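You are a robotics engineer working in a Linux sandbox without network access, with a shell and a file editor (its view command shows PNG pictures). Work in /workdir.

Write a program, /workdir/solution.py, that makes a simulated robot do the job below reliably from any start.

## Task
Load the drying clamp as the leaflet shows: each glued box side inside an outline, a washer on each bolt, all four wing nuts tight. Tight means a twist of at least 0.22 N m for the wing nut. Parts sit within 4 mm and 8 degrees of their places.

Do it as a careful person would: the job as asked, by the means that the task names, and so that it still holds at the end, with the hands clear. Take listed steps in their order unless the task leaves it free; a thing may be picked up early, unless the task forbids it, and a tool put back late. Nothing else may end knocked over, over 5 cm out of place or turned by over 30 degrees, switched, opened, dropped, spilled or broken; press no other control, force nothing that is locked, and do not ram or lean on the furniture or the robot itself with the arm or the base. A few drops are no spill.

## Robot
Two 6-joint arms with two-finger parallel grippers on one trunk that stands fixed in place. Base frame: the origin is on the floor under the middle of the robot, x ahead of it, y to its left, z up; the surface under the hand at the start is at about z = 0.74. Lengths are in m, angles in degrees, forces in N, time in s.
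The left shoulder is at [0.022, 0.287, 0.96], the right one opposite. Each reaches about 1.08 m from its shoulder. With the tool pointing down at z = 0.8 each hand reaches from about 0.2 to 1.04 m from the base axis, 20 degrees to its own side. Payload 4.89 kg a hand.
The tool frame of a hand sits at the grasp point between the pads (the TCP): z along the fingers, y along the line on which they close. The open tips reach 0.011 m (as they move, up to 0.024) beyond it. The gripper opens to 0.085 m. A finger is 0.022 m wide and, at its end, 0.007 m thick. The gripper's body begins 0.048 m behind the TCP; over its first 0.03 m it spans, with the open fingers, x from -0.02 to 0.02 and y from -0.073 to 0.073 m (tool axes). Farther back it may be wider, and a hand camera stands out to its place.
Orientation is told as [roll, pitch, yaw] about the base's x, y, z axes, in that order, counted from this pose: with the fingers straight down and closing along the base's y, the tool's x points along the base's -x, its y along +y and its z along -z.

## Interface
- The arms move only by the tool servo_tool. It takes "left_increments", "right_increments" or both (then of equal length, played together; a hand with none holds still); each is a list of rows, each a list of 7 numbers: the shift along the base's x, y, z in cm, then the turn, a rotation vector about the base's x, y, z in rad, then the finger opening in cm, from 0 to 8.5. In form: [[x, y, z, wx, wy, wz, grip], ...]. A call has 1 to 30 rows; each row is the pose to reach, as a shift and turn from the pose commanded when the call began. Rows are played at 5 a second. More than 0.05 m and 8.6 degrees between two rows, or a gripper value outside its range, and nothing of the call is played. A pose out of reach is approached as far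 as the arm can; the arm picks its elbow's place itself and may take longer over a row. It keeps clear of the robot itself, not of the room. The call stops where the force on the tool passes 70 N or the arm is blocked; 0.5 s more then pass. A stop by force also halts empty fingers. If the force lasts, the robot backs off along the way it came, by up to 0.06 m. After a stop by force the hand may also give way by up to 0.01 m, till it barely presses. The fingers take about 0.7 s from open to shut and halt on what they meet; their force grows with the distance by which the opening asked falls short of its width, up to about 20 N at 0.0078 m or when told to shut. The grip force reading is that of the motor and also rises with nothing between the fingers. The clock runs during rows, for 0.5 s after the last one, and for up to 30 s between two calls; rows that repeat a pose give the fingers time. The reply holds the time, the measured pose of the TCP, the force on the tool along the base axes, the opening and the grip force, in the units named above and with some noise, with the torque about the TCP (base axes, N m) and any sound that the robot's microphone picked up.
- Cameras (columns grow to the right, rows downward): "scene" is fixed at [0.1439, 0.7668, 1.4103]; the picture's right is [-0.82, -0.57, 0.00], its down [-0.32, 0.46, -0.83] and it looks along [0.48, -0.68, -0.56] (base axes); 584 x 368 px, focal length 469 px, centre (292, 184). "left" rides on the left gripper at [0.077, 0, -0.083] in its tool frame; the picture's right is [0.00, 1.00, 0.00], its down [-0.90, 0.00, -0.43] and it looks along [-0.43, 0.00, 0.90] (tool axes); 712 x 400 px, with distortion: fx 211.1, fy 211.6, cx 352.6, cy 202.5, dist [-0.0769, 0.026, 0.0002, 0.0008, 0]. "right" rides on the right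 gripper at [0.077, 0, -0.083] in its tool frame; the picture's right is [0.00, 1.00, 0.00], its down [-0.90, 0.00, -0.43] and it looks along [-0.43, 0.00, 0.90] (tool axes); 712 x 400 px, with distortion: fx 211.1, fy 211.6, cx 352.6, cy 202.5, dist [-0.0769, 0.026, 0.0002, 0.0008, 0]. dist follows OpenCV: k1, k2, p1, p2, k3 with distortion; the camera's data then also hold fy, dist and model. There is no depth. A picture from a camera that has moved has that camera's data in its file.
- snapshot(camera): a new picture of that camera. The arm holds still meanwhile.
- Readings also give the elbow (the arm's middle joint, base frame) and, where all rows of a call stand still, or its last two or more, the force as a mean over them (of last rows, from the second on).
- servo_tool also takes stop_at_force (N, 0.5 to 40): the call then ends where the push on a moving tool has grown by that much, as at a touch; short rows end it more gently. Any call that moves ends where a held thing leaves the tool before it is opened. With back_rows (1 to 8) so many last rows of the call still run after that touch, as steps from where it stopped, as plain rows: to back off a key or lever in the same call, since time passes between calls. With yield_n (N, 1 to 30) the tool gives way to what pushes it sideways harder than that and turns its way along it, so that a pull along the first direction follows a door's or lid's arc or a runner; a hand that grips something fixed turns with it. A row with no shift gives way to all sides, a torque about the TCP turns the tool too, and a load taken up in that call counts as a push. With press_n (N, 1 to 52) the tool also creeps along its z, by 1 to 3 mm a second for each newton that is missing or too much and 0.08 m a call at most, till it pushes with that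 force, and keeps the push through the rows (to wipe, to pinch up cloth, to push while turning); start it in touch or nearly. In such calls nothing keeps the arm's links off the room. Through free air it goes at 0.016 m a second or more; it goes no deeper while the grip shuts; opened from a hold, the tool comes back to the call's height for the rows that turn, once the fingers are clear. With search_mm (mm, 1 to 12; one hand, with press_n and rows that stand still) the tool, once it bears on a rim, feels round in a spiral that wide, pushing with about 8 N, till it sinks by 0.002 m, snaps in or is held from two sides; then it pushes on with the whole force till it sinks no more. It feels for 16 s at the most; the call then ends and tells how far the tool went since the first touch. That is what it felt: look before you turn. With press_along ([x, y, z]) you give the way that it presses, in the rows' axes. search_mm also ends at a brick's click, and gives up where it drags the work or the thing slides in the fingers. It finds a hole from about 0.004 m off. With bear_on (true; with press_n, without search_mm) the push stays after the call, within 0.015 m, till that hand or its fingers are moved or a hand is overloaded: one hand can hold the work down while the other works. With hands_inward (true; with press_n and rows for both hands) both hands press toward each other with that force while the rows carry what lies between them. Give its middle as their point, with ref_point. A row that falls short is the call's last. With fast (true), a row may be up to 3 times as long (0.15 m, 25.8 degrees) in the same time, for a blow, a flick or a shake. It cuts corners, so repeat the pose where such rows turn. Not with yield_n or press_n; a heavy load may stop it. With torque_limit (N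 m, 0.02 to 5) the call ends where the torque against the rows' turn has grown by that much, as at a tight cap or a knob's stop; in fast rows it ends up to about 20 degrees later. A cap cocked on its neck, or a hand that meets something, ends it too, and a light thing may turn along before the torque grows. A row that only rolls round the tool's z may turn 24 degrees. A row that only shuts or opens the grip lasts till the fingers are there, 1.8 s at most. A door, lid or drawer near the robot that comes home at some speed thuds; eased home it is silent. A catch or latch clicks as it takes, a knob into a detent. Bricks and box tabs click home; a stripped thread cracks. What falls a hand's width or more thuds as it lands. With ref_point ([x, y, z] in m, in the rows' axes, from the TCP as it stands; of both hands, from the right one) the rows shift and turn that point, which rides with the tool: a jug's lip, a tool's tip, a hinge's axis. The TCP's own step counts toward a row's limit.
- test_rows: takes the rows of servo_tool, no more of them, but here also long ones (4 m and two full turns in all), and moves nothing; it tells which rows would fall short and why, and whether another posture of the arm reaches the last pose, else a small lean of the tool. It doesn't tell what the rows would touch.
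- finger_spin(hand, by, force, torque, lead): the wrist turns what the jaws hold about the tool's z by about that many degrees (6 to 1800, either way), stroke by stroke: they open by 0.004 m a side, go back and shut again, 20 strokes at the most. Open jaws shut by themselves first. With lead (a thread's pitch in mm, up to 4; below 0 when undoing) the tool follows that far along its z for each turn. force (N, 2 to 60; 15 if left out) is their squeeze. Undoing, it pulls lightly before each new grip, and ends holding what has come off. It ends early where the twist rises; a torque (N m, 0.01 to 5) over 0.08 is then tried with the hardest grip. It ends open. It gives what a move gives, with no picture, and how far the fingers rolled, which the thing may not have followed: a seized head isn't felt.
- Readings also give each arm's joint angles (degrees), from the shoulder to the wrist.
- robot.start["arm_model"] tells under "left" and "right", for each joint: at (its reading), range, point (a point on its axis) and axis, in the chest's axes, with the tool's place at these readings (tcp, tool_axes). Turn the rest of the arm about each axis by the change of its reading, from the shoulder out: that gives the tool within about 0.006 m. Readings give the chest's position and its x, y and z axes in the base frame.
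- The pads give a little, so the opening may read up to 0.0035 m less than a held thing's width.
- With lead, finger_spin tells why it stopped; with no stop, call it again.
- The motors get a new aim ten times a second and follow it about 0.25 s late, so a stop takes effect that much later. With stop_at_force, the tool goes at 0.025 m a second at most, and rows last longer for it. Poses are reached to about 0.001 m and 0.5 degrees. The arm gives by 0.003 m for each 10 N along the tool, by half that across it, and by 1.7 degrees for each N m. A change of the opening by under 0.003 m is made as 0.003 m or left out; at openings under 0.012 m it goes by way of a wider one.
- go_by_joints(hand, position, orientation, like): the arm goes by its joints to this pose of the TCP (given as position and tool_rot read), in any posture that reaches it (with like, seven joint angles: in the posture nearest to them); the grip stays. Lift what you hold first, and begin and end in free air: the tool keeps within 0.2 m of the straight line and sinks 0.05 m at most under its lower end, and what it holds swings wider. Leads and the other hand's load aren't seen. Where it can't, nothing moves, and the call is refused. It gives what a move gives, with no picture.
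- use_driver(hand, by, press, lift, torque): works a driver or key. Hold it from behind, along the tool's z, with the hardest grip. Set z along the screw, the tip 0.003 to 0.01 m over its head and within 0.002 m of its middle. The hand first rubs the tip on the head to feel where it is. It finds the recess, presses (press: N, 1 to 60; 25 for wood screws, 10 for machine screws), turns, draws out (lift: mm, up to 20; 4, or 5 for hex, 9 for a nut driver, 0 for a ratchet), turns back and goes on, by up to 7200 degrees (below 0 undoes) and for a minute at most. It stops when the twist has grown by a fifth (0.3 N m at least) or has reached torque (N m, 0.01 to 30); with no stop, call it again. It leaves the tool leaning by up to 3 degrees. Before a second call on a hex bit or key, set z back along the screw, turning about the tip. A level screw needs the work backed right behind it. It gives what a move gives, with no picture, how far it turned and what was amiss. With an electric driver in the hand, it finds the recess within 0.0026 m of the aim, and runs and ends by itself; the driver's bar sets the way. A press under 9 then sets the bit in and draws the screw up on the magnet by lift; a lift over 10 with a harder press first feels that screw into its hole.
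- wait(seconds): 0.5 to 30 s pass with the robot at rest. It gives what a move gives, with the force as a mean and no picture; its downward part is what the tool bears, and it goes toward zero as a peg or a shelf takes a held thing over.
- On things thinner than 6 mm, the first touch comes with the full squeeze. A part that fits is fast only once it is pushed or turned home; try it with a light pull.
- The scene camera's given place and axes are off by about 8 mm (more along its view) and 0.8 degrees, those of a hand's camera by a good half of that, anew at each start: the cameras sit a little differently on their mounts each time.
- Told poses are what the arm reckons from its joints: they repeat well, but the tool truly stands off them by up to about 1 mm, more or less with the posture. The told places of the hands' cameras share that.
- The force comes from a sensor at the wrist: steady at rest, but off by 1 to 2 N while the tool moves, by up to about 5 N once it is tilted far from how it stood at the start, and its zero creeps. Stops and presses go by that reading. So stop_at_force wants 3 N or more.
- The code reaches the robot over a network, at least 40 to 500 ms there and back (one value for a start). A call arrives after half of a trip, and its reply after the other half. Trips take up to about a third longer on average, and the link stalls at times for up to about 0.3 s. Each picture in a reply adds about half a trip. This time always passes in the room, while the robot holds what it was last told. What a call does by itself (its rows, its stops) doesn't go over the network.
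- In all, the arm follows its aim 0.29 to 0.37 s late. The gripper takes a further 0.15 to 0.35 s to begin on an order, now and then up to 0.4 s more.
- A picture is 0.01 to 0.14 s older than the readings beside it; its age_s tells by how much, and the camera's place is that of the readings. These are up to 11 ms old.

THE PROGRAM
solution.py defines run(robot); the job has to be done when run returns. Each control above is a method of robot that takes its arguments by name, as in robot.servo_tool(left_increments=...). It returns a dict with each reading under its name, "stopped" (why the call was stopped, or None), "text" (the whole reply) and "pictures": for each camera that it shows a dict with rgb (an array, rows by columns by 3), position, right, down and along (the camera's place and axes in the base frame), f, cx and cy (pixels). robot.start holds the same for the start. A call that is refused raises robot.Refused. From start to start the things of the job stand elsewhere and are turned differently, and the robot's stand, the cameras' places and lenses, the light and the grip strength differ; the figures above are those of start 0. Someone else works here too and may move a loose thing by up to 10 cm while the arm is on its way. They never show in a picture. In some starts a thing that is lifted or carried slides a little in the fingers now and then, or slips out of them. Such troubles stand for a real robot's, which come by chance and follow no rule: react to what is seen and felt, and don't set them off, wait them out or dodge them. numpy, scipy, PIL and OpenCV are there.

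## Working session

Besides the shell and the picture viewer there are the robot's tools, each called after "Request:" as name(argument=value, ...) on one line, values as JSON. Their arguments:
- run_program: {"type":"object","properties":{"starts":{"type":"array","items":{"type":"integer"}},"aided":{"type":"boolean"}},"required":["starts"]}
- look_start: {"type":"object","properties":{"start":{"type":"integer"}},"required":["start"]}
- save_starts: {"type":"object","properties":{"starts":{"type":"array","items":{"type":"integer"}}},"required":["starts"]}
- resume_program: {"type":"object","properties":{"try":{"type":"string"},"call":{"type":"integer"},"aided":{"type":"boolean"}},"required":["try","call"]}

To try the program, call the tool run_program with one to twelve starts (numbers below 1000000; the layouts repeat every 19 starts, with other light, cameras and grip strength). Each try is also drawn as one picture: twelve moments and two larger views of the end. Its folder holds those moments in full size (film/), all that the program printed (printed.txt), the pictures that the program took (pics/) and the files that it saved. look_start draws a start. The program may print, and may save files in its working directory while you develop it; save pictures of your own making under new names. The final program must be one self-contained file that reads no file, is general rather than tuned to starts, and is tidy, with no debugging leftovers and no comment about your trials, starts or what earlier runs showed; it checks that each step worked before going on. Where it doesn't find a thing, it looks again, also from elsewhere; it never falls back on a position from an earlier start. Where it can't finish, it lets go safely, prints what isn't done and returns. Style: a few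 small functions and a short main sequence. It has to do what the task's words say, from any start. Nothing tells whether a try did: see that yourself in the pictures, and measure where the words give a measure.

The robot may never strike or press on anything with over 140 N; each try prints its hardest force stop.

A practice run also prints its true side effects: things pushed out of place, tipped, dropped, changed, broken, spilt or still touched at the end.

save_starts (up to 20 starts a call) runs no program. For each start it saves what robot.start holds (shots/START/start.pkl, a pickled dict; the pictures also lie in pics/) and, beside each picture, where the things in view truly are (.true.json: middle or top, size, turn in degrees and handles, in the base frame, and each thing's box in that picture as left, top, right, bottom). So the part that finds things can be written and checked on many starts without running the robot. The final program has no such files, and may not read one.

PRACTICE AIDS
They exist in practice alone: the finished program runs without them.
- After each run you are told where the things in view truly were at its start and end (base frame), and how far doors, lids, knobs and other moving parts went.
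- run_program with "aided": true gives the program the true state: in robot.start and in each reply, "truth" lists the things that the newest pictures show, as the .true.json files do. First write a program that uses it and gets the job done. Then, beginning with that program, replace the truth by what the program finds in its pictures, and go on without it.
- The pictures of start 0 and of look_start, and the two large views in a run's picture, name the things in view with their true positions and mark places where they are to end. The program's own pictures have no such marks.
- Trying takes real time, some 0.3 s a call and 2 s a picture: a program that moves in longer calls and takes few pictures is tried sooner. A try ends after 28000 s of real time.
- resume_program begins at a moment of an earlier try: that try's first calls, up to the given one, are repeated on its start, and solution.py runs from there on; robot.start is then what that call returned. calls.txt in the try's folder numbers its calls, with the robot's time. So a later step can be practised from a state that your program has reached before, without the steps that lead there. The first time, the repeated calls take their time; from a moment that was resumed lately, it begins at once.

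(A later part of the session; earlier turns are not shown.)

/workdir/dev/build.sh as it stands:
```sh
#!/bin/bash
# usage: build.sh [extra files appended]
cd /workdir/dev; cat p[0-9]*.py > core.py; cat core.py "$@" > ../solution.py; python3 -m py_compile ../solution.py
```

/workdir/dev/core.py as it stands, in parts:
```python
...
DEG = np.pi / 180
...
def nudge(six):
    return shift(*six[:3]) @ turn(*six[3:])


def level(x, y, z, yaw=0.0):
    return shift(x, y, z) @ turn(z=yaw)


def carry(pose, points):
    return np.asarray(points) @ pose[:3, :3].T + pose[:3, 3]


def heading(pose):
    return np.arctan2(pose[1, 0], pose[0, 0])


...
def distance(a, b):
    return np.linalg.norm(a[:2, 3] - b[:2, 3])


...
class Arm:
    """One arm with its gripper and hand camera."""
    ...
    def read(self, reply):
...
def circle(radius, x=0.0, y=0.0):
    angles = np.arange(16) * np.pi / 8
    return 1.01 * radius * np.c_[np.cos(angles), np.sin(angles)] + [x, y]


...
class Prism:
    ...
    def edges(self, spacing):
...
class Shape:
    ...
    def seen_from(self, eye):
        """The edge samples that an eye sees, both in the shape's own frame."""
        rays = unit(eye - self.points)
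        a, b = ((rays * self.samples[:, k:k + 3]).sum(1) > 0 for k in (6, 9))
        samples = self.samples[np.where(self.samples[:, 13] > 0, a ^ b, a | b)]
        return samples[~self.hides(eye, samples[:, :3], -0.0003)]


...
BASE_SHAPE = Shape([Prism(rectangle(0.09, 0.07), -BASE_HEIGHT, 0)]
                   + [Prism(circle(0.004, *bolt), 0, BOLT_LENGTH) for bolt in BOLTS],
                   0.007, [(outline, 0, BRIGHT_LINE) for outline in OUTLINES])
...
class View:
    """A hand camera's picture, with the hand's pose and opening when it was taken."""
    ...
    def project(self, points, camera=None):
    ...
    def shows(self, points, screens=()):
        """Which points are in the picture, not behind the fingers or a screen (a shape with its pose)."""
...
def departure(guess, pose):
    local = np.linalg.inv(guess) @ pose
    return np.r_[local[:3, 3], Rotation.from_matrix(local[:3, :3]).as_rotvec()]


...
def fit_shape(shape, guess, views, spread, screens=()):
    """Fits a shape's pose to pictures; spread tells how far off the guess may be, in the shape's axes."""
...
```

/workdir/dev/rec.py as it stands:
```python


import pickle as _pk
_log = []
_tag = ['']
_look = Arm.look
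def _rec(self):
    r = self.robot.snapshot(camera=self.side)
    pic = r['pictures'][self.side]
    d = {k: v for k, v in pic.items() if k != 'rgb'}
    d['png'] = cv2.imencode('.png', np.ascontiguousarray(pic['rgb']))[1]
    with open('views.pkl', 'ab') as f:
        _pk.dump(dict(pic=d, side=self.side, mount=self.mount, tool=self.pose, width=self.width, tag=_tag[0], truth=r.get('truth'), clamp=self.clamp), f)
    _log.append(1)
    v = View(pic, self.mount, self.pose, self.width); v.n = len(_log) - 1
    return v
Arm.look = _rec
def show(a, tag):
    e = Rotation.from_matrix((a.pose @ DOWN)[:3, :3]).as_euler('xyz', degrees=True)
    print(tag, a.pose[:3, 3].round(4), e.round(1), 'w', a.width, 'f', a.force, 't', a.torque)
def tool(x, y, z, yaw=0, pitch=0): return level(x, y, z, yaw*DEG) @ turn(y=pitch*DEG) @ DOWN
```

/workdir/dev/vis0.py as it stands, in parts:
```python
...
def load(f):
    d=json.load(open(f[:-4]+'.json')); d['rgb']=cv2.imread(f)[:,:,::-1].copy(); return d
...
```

Request:
run_program(starts=[18,19], aided=true)

```text
start 18: the program ran to its end; ended at 111 s after 59 calls; force stops 0; side effects: none; picture: runs/009_start18/film.png
truly, at the start (base frame, m): drying clamp base middle [0.837, -0.02, 0.788], turned -90.0 degrees; glued box side middle [0.851, -0.19, 0.752], turned -90.0 degrees; glued box side middle [0.769, -0.167, 0.752], turned 173.0 degrees; white caul middle [0.981, 0.408, 0.754], turned -51.0 degrees; glued box side middle [0.851, -0.278, 0.752], turned -90.0 degrees; glued box side middle [0.756, -0.278, 0.752], turned -90.0 degrees; white caul middle [0.766, 0.4, 0.754], turned -56.0 degrees; glued box side middle [0.882, -0.397, 0.752], turned 137.0 degrees; glued box side middle [0.705, -0.404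, 0.751], turned -130.0 degrees; white caul middle [0.971, -0.22, 0.754], turned -90.0 degrees; beech batten middle [0.954, 0.215, 0.755], turned -92.0 degrees; beech batten middle [0.952, 0.159, 0.755], turned -92.0 degrees; washer middle [0.948, -0.34, 0.755], turned -90.0 degrees; washer middle [0.948, -0.392, 0.755], turned -90.0 degrees; washer middle [1.003, -0.341, 0.755], turned -90.0 degrees; washer middle [1.003, -0.393, 0.755], turned -90.0 degrees
truly, at the end (base frame, m): drying clamp base middle [0.837, -0.02, 0.788], turned -90.0 degrees; glued box side middle [0.851, -0.19, 0.752], turned -90.0 degrees; glued box side middle [0.769, -0.167, 0.752], turned 173.0 degrees; white caul middle [0.981, 0.408, 0.754], turned -51.0 degrees; glued box side middle [0.851, -0.278, 0.752], turned -90.0 degrees; glued box side middle [0.756, -0.278, 0.752], turned -90.0 degrees; white caul middle [0.766, 0.4, 0.754], turned -56.0 degrees; glued box side middle [0.882, -0.397, 0.752], turned 137.0 degrees; glued box side middle [0.705, -0.404, 0.751], turned -130.0 degrees; white caul middle [0.971, -0.22, 0.754], turned -90.0 degrees; beech batten middle [0.954, 0.215, 0.755], turned -92.0 degrees; beech batten middle [0.952, 0.159, 0.755], turned -92.0 degrees; wing nut middle [0.824, 0.22, 0.756], turned -2.0 degrees; wing nut middle [0.83, 0.174, 0.754], turned -162.0 degrees; wing nut middle [0.729, 0.221, 0.754], turned 97.0 degrees; wing nut middle [0.749, 0.167, 0.756], turned -2.0 degrees
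touch left True 0.7524691428134092 [0.1 0.3 1. ]
touch right True 0.7533691428134092 [-0.4 -0.3  1.1]

start 19: the program ran to its end; ended at 111 s after 60 calls; force stops 0; side effects: none; picture: runs/009_start19/film.png
truly, at the start (base frame, m): drying clamp base middle [0.678, 0.011, 0.788], turned -180.0 degrees; glued box side middle [0.655, -0.161, 0.752], turned -10.0 degrees; glued box side middle [0.575, -0.361, 0.752], turned -157.0 degrees; white caul middle [0.797, 0.398, 0.754], turned 33.0 degrees; glued box side middle [0.651, -0.278, 0.752], turned -90.0 degrees; glued box side middle [0.556, -0.278, 0.752], turned -90.0 degrees; white caul middle [0.603, 0.34, 0.754], turned -90.0 degrees; glued box side middle [0.666, -0.385, 0.752], turned 88.0 degrees; glued box side middle [0.499, -0.437, 0.749], turned 2.0 degrees; white caul middle [0.771, -0.22, 0.754], turned -90.0 degrees; beech batten middle [0.763, 0.22, 0.755], turned -90.0 degrees; beech batten middle [0.763, 0.164, 0.755], turned -90.0 degrees; washer middle [0.748, -0.34, 0.755], turned -90.0 degrees; washer middle [0.748, -0.392, 0.755], turned -90.0 degrees; washer middle [0.803, -0.34, 0.755], turned -90.0 degrees; washer middle [0.803, -0.392, 0.755], turned -90.0 degrees
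truly, at the end (base frame, m): drying clamp base middle [0.678, 0.011, 0.788], turned -180.0 degrees; glued box side middle [0.655, -0.161, 0.752], turned -10.0 degrees; glued box side middle [0.575, -0.361, 0.752], turned -157.0 degrees; white caul middle [0.797, 0.398, 0.754], turned 33.0 degrees; glued box side middle [0.651, -0.278, 0.752], turned -90.0 degrees; glued box side middle [0.556, -0.278, 0.752], turned -90.0 degrees; white caul middle [0.603, 0.34, 0.754], turned -90.0 degrees; glued box side middle [0.666, -0.385, 0.752], turned 88.0 degrees; glued box side middle [0.499, -0.437, 0.749], turned 2.0 degrees; white caul middle [0.771, -0.22, 0.754], turned -90.0 degrees; beech batten middle [0.763, 0.22, 0.755], turned -90.0 degrees; beech batten middle [0.763, 0.164, 0.755], turned -90.0 degrees; washer middle [0.748, -0.34, 0.755], turned -90.0 degrees; washer middle [0.748, -0.392, 0.755], turned -90.0 degrees; washer middle [0.803, -0.34, 0.755], turned -90.0 degrees; washer middle [0.803, -0.392, 0.755], turned -90.0 degrees
touch left True 0.7522691428134092 [0.6 0.4 0.8]
touch right True 0.7526691428134092 [ 0.2 -0.3  1.5]
```

```bash
cd /workdir
cat > dev/off.py <<'EOF'
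import pickle, sys, time, glob
sys.path.insert(0, '/workdir/dev')
from core import *
np.set_printoptions(suppress=True, linewidth=170)
def records(run):
    out = []
    with open(f'/workdir/runs/{run}/views.pkl', 'rb') as f:
        while True:
            try: out.append(pickle.load(f))
            except EOFError: return out
def view(r, mount=None):
    d = dict(r['pic']); d['rgb'] = cv2.imdecode(d['png'], 1)
    return View(d, r['mount'] if mount is None else mount, r['tool'], r['width'])
def draw(v, items=(), scale=2, crop=None, label=None, screens=(), mask=False):
    im = cv2.resize(v.rgb.astype(np.uint8)[:, :, ::-1], None, fx=scale, fy=scale, interpolation=cv2.INTER_CUBIC)
    if mask:
        for p in v.gripper.prisms[:-2]:
            uv = v.project(carry(v.tool, np.array(p.edges(.002))[:, :3]))
            for q in (uv + .5)*scale - .5:
                if abs(q).max() < 5000: cv2.circle(im, tuple(np.round(q).astype(int)), 0, (0, 255, 255), -1)
    for it in items:
        shape, pose = it[:2]; col = it[2] if len(it) > 2 else (0, 0, 255)
        s = shape.seen_from(carry(np.linalg.inv(pose), v.camera[:3, 3]))
        P = carry(pose, s[:, :3]); P = P[v.shows(P, screens)]
        for q in (v.project(P) + .5)*scale - .5: cv2.circle(im, tuple(np.round(q).astype(int)), 1 if scale > 2.5 else 0, col, -1)
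    if crop is not None:
        if len(crop) == 2:
            c = v.project(np.array(crop[0], float)[None])[0]; h = crop[1]
            im = cv2.getRectSubPix(im, (int(2*h*scale), int(2*h*scale)), tuple((c*scale).round().clip(0, [im.shape[1]-1, im.shape[0]-1])))
        else: im = im[int(crop[1]*scale):int(crop[3]*scale), int(crop[0]*scale):int(crop[2]*scale)]
    im = np.ascontiguousarray(im)
    if label: cv2.putText(im, label, (3, 14), 0, .45, (0, 0, 255), 1)
    return im
def sheet(ims, cols, out='/workdir/v/a.png'):
    h = max(i.shape[0] for i in ims); w = max(i.shape[1] for i in ims)
    ims = [cv2.copyMakeBorder(i, 0, h-i.shape[0], 0, w-i.shape[1], 0) for i in ims]
    while len(ims) % cols: ims.append(ims[0]*0)
    cv2.imwrite(out, np.vstack([np.hstack(ims[k:k+cols]) for k in range(0, len(ims), cols)]))
def fmt(p):
    return '%.4f %.4f %.4f ' % tuple(p[:3, 3]) + 'r%.1f p%.1f y%.2f' % tuple(Rotation.from_matrix(p[:3, :3]).as_euler('xyz', degrees=True))
def true_base(recs):
    b = [t for r in recs for t in r['truth'] if 'base' in t['name']][0]
    return level(*b['centre'][:2], .752, b['yaw']*DEG)
EOF
cat > dev/p5_calib.py <<'EOF'
def fit_mount(views, guess, top):
    """The camera's true place on its mount and the base's pose, from pictures of the base and its felt top."""
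    fits = [fit_shape(BASE_SHAPE, guess, [view], [0.006] * 3 + [0.01, 0.01, 0.03]) for view in views]
    probes = [fit.probes[0] for fit in fits if fit.support > 0.4]
    if len(probes) < 3:
        return None
    peaks = [probe.peaks() for probe in probes]
    guess = level(*guess[:2, 3], top, heading(guess))

    def misfit(x):
        pose, mount = guess @ nudge(x[6:]), nudge(x[:6])
        return np.hstack([(probe.offsets(pose, probe.view.told @ mount) - offsets) * np.sqrt(trust)
                          for probe, (offsets, trust) in zip(probes, peaks)])

    x = np.zeros(12)
    for scale in (10, 1, 0.5, 0.3, 0.3, 0.3):
        weights = 1 / np.sqrt(1 + (misfit(x) / scale) ** 2)
        x = least_squares(lambda x: np.r_[weights * misfit(x), x[8] / 1e-5, x[9:11] / 0.001], x, x_scale=1e-3).x
    return nudge(x[:6]), guess @ nudge(x[6:])


EOF
dev/build.sh; cat > dev/t3.py <<'EOF'
from off import *
import re
ims=[]
for run in sys.argv[1:]:
    recs=records(run); B=true_base(recs)
    tops=dict((m[0],float(m[1])) for m in re.findall(r'touch (\w+) \w+ ([\d.]+)',open(f'../runs/{run}/printed.txt').read()))
    mounts={}
    for side in ('left','right'):
        rs=[r for r in recs if r['side']==side and r['tag'] in('cal','over')]
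        t=time.time(); m,b=fit_mount([view(r) for r in rs],B,tops[side]); mounts[side]=(m,b)
        fs=[fit_shape(BASE_SHAPE,b,[view(r,m)],[.001,.001,1e-5,1e-5,1e-5,.01]) for r in rs]
        print(run,side,(departure(np.eye(4),m)*np.r_[[1e3]*3,[1/DEG]*3]).round(2),'dB',(departure(B,b)*np.r_[[1e3]*3,[1/DEG]*3]).round(2),'sup',[round(float(f.support),2) for f in fs],'d',[round(float(distance(f.pose,b)*1e3),2) for f in fs])
        if side=='left':
            ims.append(draw(view(rs[2],m),[(BASE_SHAPE,b)],2,(130,40,580,400),mask=True))
            ims.append(draw(view([r for r in recs if r['tag']=='touch'][0],m),[(BASE_SHAPE,b)],2,(130,40,580,400),mask=True))
    pickle.dump(mounts,open(f'../v/{run}.mounts','wb'))
sheet(ims[:4],2)
EOF
cd dev; time python3 t3.py 009_start18 009_start19
```

```text
009_start18 left [-3.21  4.2   0.3  -0.26  0.13 -0.34] dB [-1.52 -0.59  0.47 -0.   -0.   -0.24] sup [0.57, 0.56, 0.53, 0.61, 0.62] d [0.24, 0.17, 0.15, 0.18, 0.29]
009_start18 right [-1.51 -0.67 -1.61 -0.1  -0.05 -0.3 ] dB [ 0.94  1.4   1.37 -0.02  0.01 -0.39] sup [0.69, 0.71, 0.69, 0.63, 0.67] d [0.03, 0.12, 0.09, 0.06, 0.09]
009_start19 left [ 5.79 -4.48  3.22 -0.37 -0.16 -0.44] dB [ 0.64 -1.82  0.27 -0.01  0.    0.31] sup [0.64, 0.58, 0.56, 0.57, 0.62] d [0.14, 0.07, 0.08, 0.18, 0.08]
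009_start19 right [ 1.03  0.68  1.62 -0.08 -0.02 -0.44] dB [-0.02  0.56  0.67  0.02 -0.02  0.24] sup [0.65, 0.62, 0.61, 0.61, 0.66] d [0.21, 0.1, 0.04, 0.06, 0.09]
real	0m3.122s
user	0m5.559s
sys	0m0.168s
```

View /workdir/v/a.png

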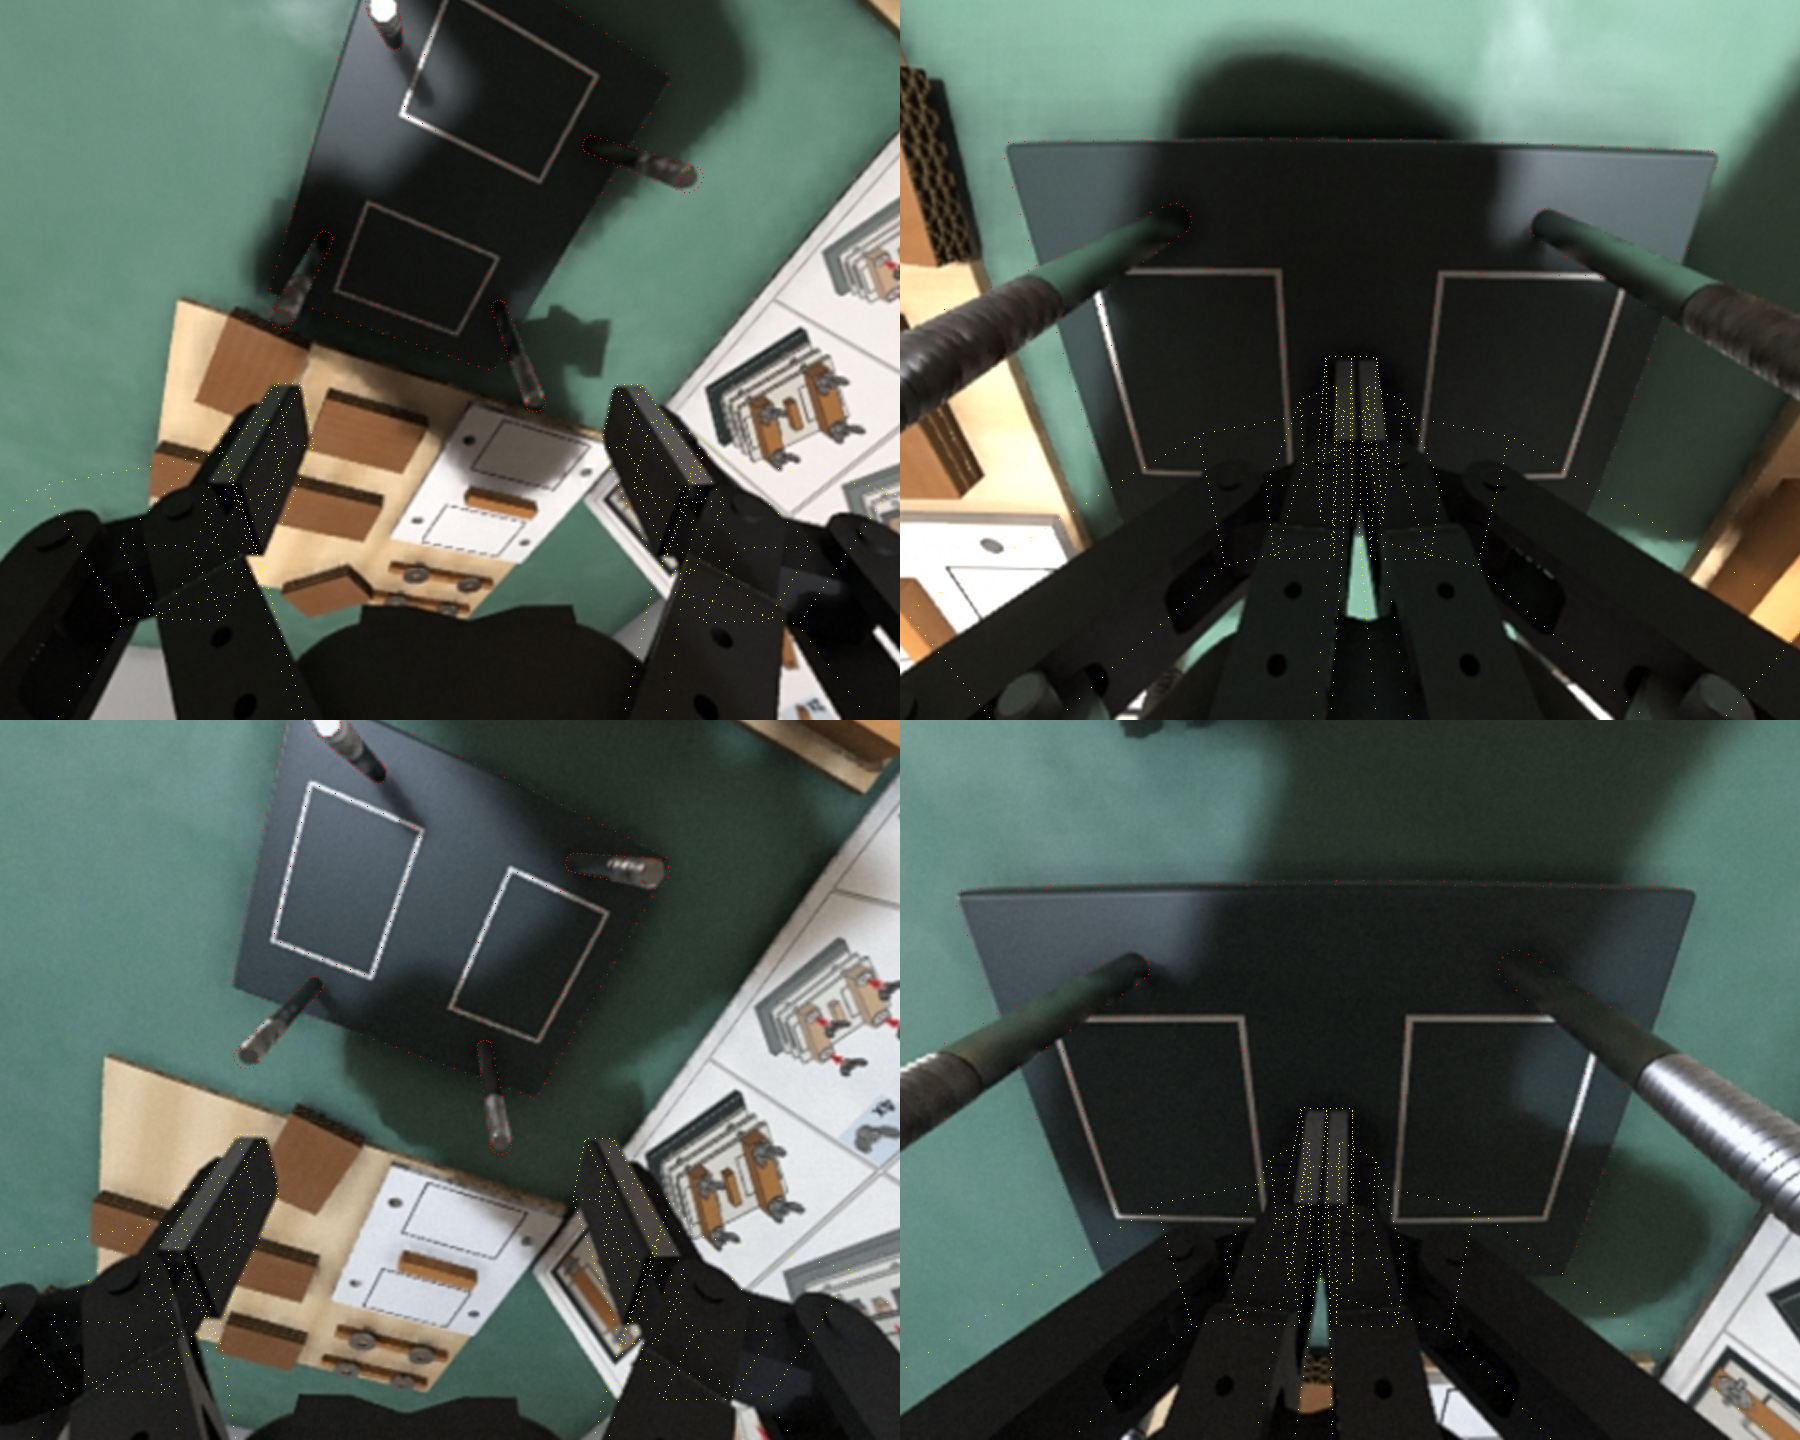

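```bash
cd /workdir; ls; ls dev runs; cat dev/build.sh; cat dev/p1_head.py dev/p2_arm.py
```

```text
__pycache__
dev
pics
runs
shots
solution.py
start0
v
dev:
ba0.py
build.sh
core.py
e1.py
e2.py
e3.py
exp_base.py
mont.py
off.py
p1_head.py
p2_arm.py
p3_shapes.py
p4_view.py
p5_calib.py
rec.py
t1.py
t2.py
t3.py
vis0.py

runs:
002_start1
003_start0
004_start0
005_start0
006_start0
007_start0
008_start0
009_start18
009_start19
#!/bin/bash
# usage: build.sh [extra files appended]
cd /workdir/dev; cat p[0-9]*.py > core.py; cat core.py "$@" > ../solution.py; python3 -m py_compile ../solution.py
"""Load the drying clamp: three layers of box sides and cauls, battens, washers and wing nuts.

Lengths are in metres and angles in radians; a pose is a 4 x 4 matrix in the robot's base frame.
"""
from dataclasses import dataclass
from functools import lru_cache

import cv2
import numpy as np
from scipy.ndimage import gaussian_filter1d, map_coordinates, maximum_filter1d
from scipy.optimize import least_squares
from scipy.spatial.transform import Rotation

DEG = np.pi / 180
DOWN = np.diag([-1.0, 1.0, -1.0, 1.0])  # the tool pointing straight down
CAMERA_IN_TOOL = np.array([0.077, 0.0, -0.083])


class Failed(Exception):
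    """The job can't go on; the message tells why."""


# ---------------------------------------------------------------- poses

def shift(x=0.0, y=0.0, z=0.0):
    pose = np.eye(4)
    pose[:3, 3] = x, y, z
    return pose


def turn(x=0.0, y=0.0, z=0.0):
    pose = np.eye(4)
    pose[:3, :3] = Rotation.from_rotvec([x, y, z]).as_matrix()
    return pose


def nudge(six):
    return shift(*six[:3]) @ turn(*six[3:])


def level(x, y, z, yaw=0.0):
    return shift(x, y, z) @ turn(z=yaw)


def carry(pose, points):
    return np.asarray(points) @ pose[:3, :3].T + pose[:3, 3]


def heading(pose):
    return np.arctan2(pose[1, 0], pose[0, 0])


def rotation_between(a, b):
    return Rotation.from_matrix(b[:3, :3] @ a[:3, :3].T).as_rotvec()


def distance(a, b):
    return np.linalg.norm(a[:2, 3] - b[:2, 3])


def wrap(angle, period=2 * np.pi):
    return (angle + period / 2) % period - period / 2


def unit(vectors):
    return vectors / (np.linalg.norm(vectors, axis=-1, keepdims=True) + 1e-12)


def tip_reach(opening):
    """How far the finger tips stand beyond the TCP at this opening."""
    return np.sqrt(0.05715 ** 2 - (opening / 2 - 0.005) ** 2) - 0.0318


# ---------------------------------------------------------------- moving an arm

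class Arm:
    """One arm with its gripper and hand camera."""

    def __init__(self, robot, side):
        self.robot, self.side = robot, side
        self.outward = 1 if side == "left" else -1
        self.mount = np.eye(4)  # the camera's true pose in its told frame
        self.clamp = None  # the clamp base's pose as this arm reckons it
        self.read(robot.start)
        self.aim = self.pose.copy()
        self.opening = min(self.width, 0.085)

    def read(self, reply):
        angles = reply[self.side + "_tool_rot"]
        self.pose = shift(*reply[self.side + "_position"])
        self.pose[:3, :3] = Rotation.from_euler("xyz", angles, degrees=True).as_matrix() @ DOWN[:3, :3]
        self.width = reply[self.side + "_width"]
        self.force = np.array(reply[self.side + "_ft_force"])
        self.torque = np.array(reply[self.side + "_ft_torque"])
        return reply

    def posture(self, pose):
        """The arm's stretch, its pan angle and its last joint's angle with the tool at this pose."""
        wrist = pose[:3, 3] - 0.242 * pose[:3, 2] - [0.06, 0.42 * self.outward, 0.96]
        pan = np.arctan2(wrist[1], wrist[0]) + self.outward * np.arcsin(min(1, 0.133 / np.hypot(*wrist[:2])))
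        ahead, across = np.array([np.cos(pan), np.sin(pan), 0]), np.array([-np.sin(pan), np.cos(pan), 0])
        link = unit(np.cross(pose[:3, 2], across))
        wrist = wrist - 0.1 * link
        roll = np.arctan2(-link @ pose[:3, 1], -link @ pose[:3, 0])
        return np.hypot(wrist @ ahead, wrist[2]), pan, roll

    def reaches(self, pose, stretch=0.808):
        length, _, roll = self.posture(pose)
        return length < stretch and abs(roll) < 172 * DEG

    def lean_and_yaw(self, pose):
        """An orientation as a lean and a yaw, the yaw counted as the wrist's range has it."""
        axis = np.cross([0, 0, -1], pose[:3, 2])
        lean = unit(axis) * np.arctan2(np.linalg.norm(axis), -pose[2, 2])
        _, pan, roll = self.posture(pose)
        yaw = heading(turn(*-lean) @ pose @ DOWN)
        return np.r_[lean[:2], pan + roll + wrap(yaw - pan - roll)]

    def play(self, poses, **options):
        """Sends poses as rows; returns why the call was stopped, or None."""
        rows = [[*(100 * (p[:3, 3] - self.aim[:3, 3])), *rotation_between(self.aim, p), 100 * self.opening]
                for p in poses]
        reply = self.read(self.robot.servo_tool(**{self.side + "_increments": np.array(rows).tolist()}, **options))
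        self.aim = poses[-1].copy()
        astray = (np.linalg.norm(self.pose[:3, 3] - self.aim[:3, 3]) > 0.0015
                  or np.linalg.norm(rotation_between(self.pose, self.aim)) > 0.5 * DEG)
        if astray or reply["stopped"]:
            self.aim = self.pose.copy()
        return reply["stopped"]

    def go(self, goal, step=0.04, hold=0, **options):
        """Moves in a straight line; returns why it was stopped, or None."""
        start = np.r_[self.aim[:3, 3], self.lean_and_yaw(self.aim)]
        way = np.r_[goal[:3, 3], self.lean_and_yaw(goal)] - start
        swing = np.linalg.norm(way[3:5]) + abs(way[5])
        count = int(max(np.linalg.norm(way[:3]) / step, swing / (8 * DEG))) + 1
        path = [start + way * k / count for k in range(1, count + 1)]
        path = [shift(*s[:3]) @ turn(s[3], s[4]) @ turn(z=s[5]) @ DOWN for s in path] + [goal] * hold
        for first in range(0, len(path), 21):
            stopped = self.play(path[first:first + 21], **options)
            if stopped:
                return stopped
        return None

    def settle(self, goal, tolerance=0.0003):
        """Goes to a pose and takes up the joints' slack by the readings."""
        self.go(goal, hold=1)
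        for _ in range(4):
            if distance(self.pose, goal) < tolerance and np.linalg.norm(rotation_between(self.pose, goal)) < 0.25 * DEG:
                break
            self.aim = self.pose.copy()
            self.play([goal] * 2)

    def grip(self, opening):
        self.opening = opening
        self.play([self.aim] * 4)

    def feel(self, goal, force=3.0, step=0.004):
        """Moves slowly until the goal or a touch; returns whether it touched."""
        return self.go(goal, step, stop_at_force=force) is not None

    def look(self):
        picture = self.robot.snapshot(camera=self.side)["pictures"][self.side]
        return View(picture, self.mount, self.pose, self.width)

    def within_reach(self, pose, pivot):
        """The pose, swung back toward the shoulder about a point as far as the arm's reach asks."""
        pan = self.posture(pose)[1]
        for angle in np.arange(0, 50, 2) * DEG:
            swung = shift(*pivot) @ turn(angle * np.sin(pan), -angle * np.cos(pan)) @ shift(*-pivot) @ pose
            swung[2, 3] = max(swung[2, 3], pose[2, 3])
            if self.posture(swung)[0] < 0.8:
                break
        roll = self.posture(swung)[2]
        return swung @ turn(z=roll - np.clip(roll, -168 * DEG, 168 * DEG))

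    def look_at(self, point, yaw, height):
        """A picture with the point clear of the fingers, the TCP at this height above the floor."""
        ahead = CAMERA_IN_TOOL[0] - 0.16 * (height - CAMERA_IN_TOOL[2] - point[2])
        self.go(self.within_reach(level(*point[:2], height, yaw) @ shift(ahead) @ DOWN, np.array(point)), hold=2)
        return self.look()
```

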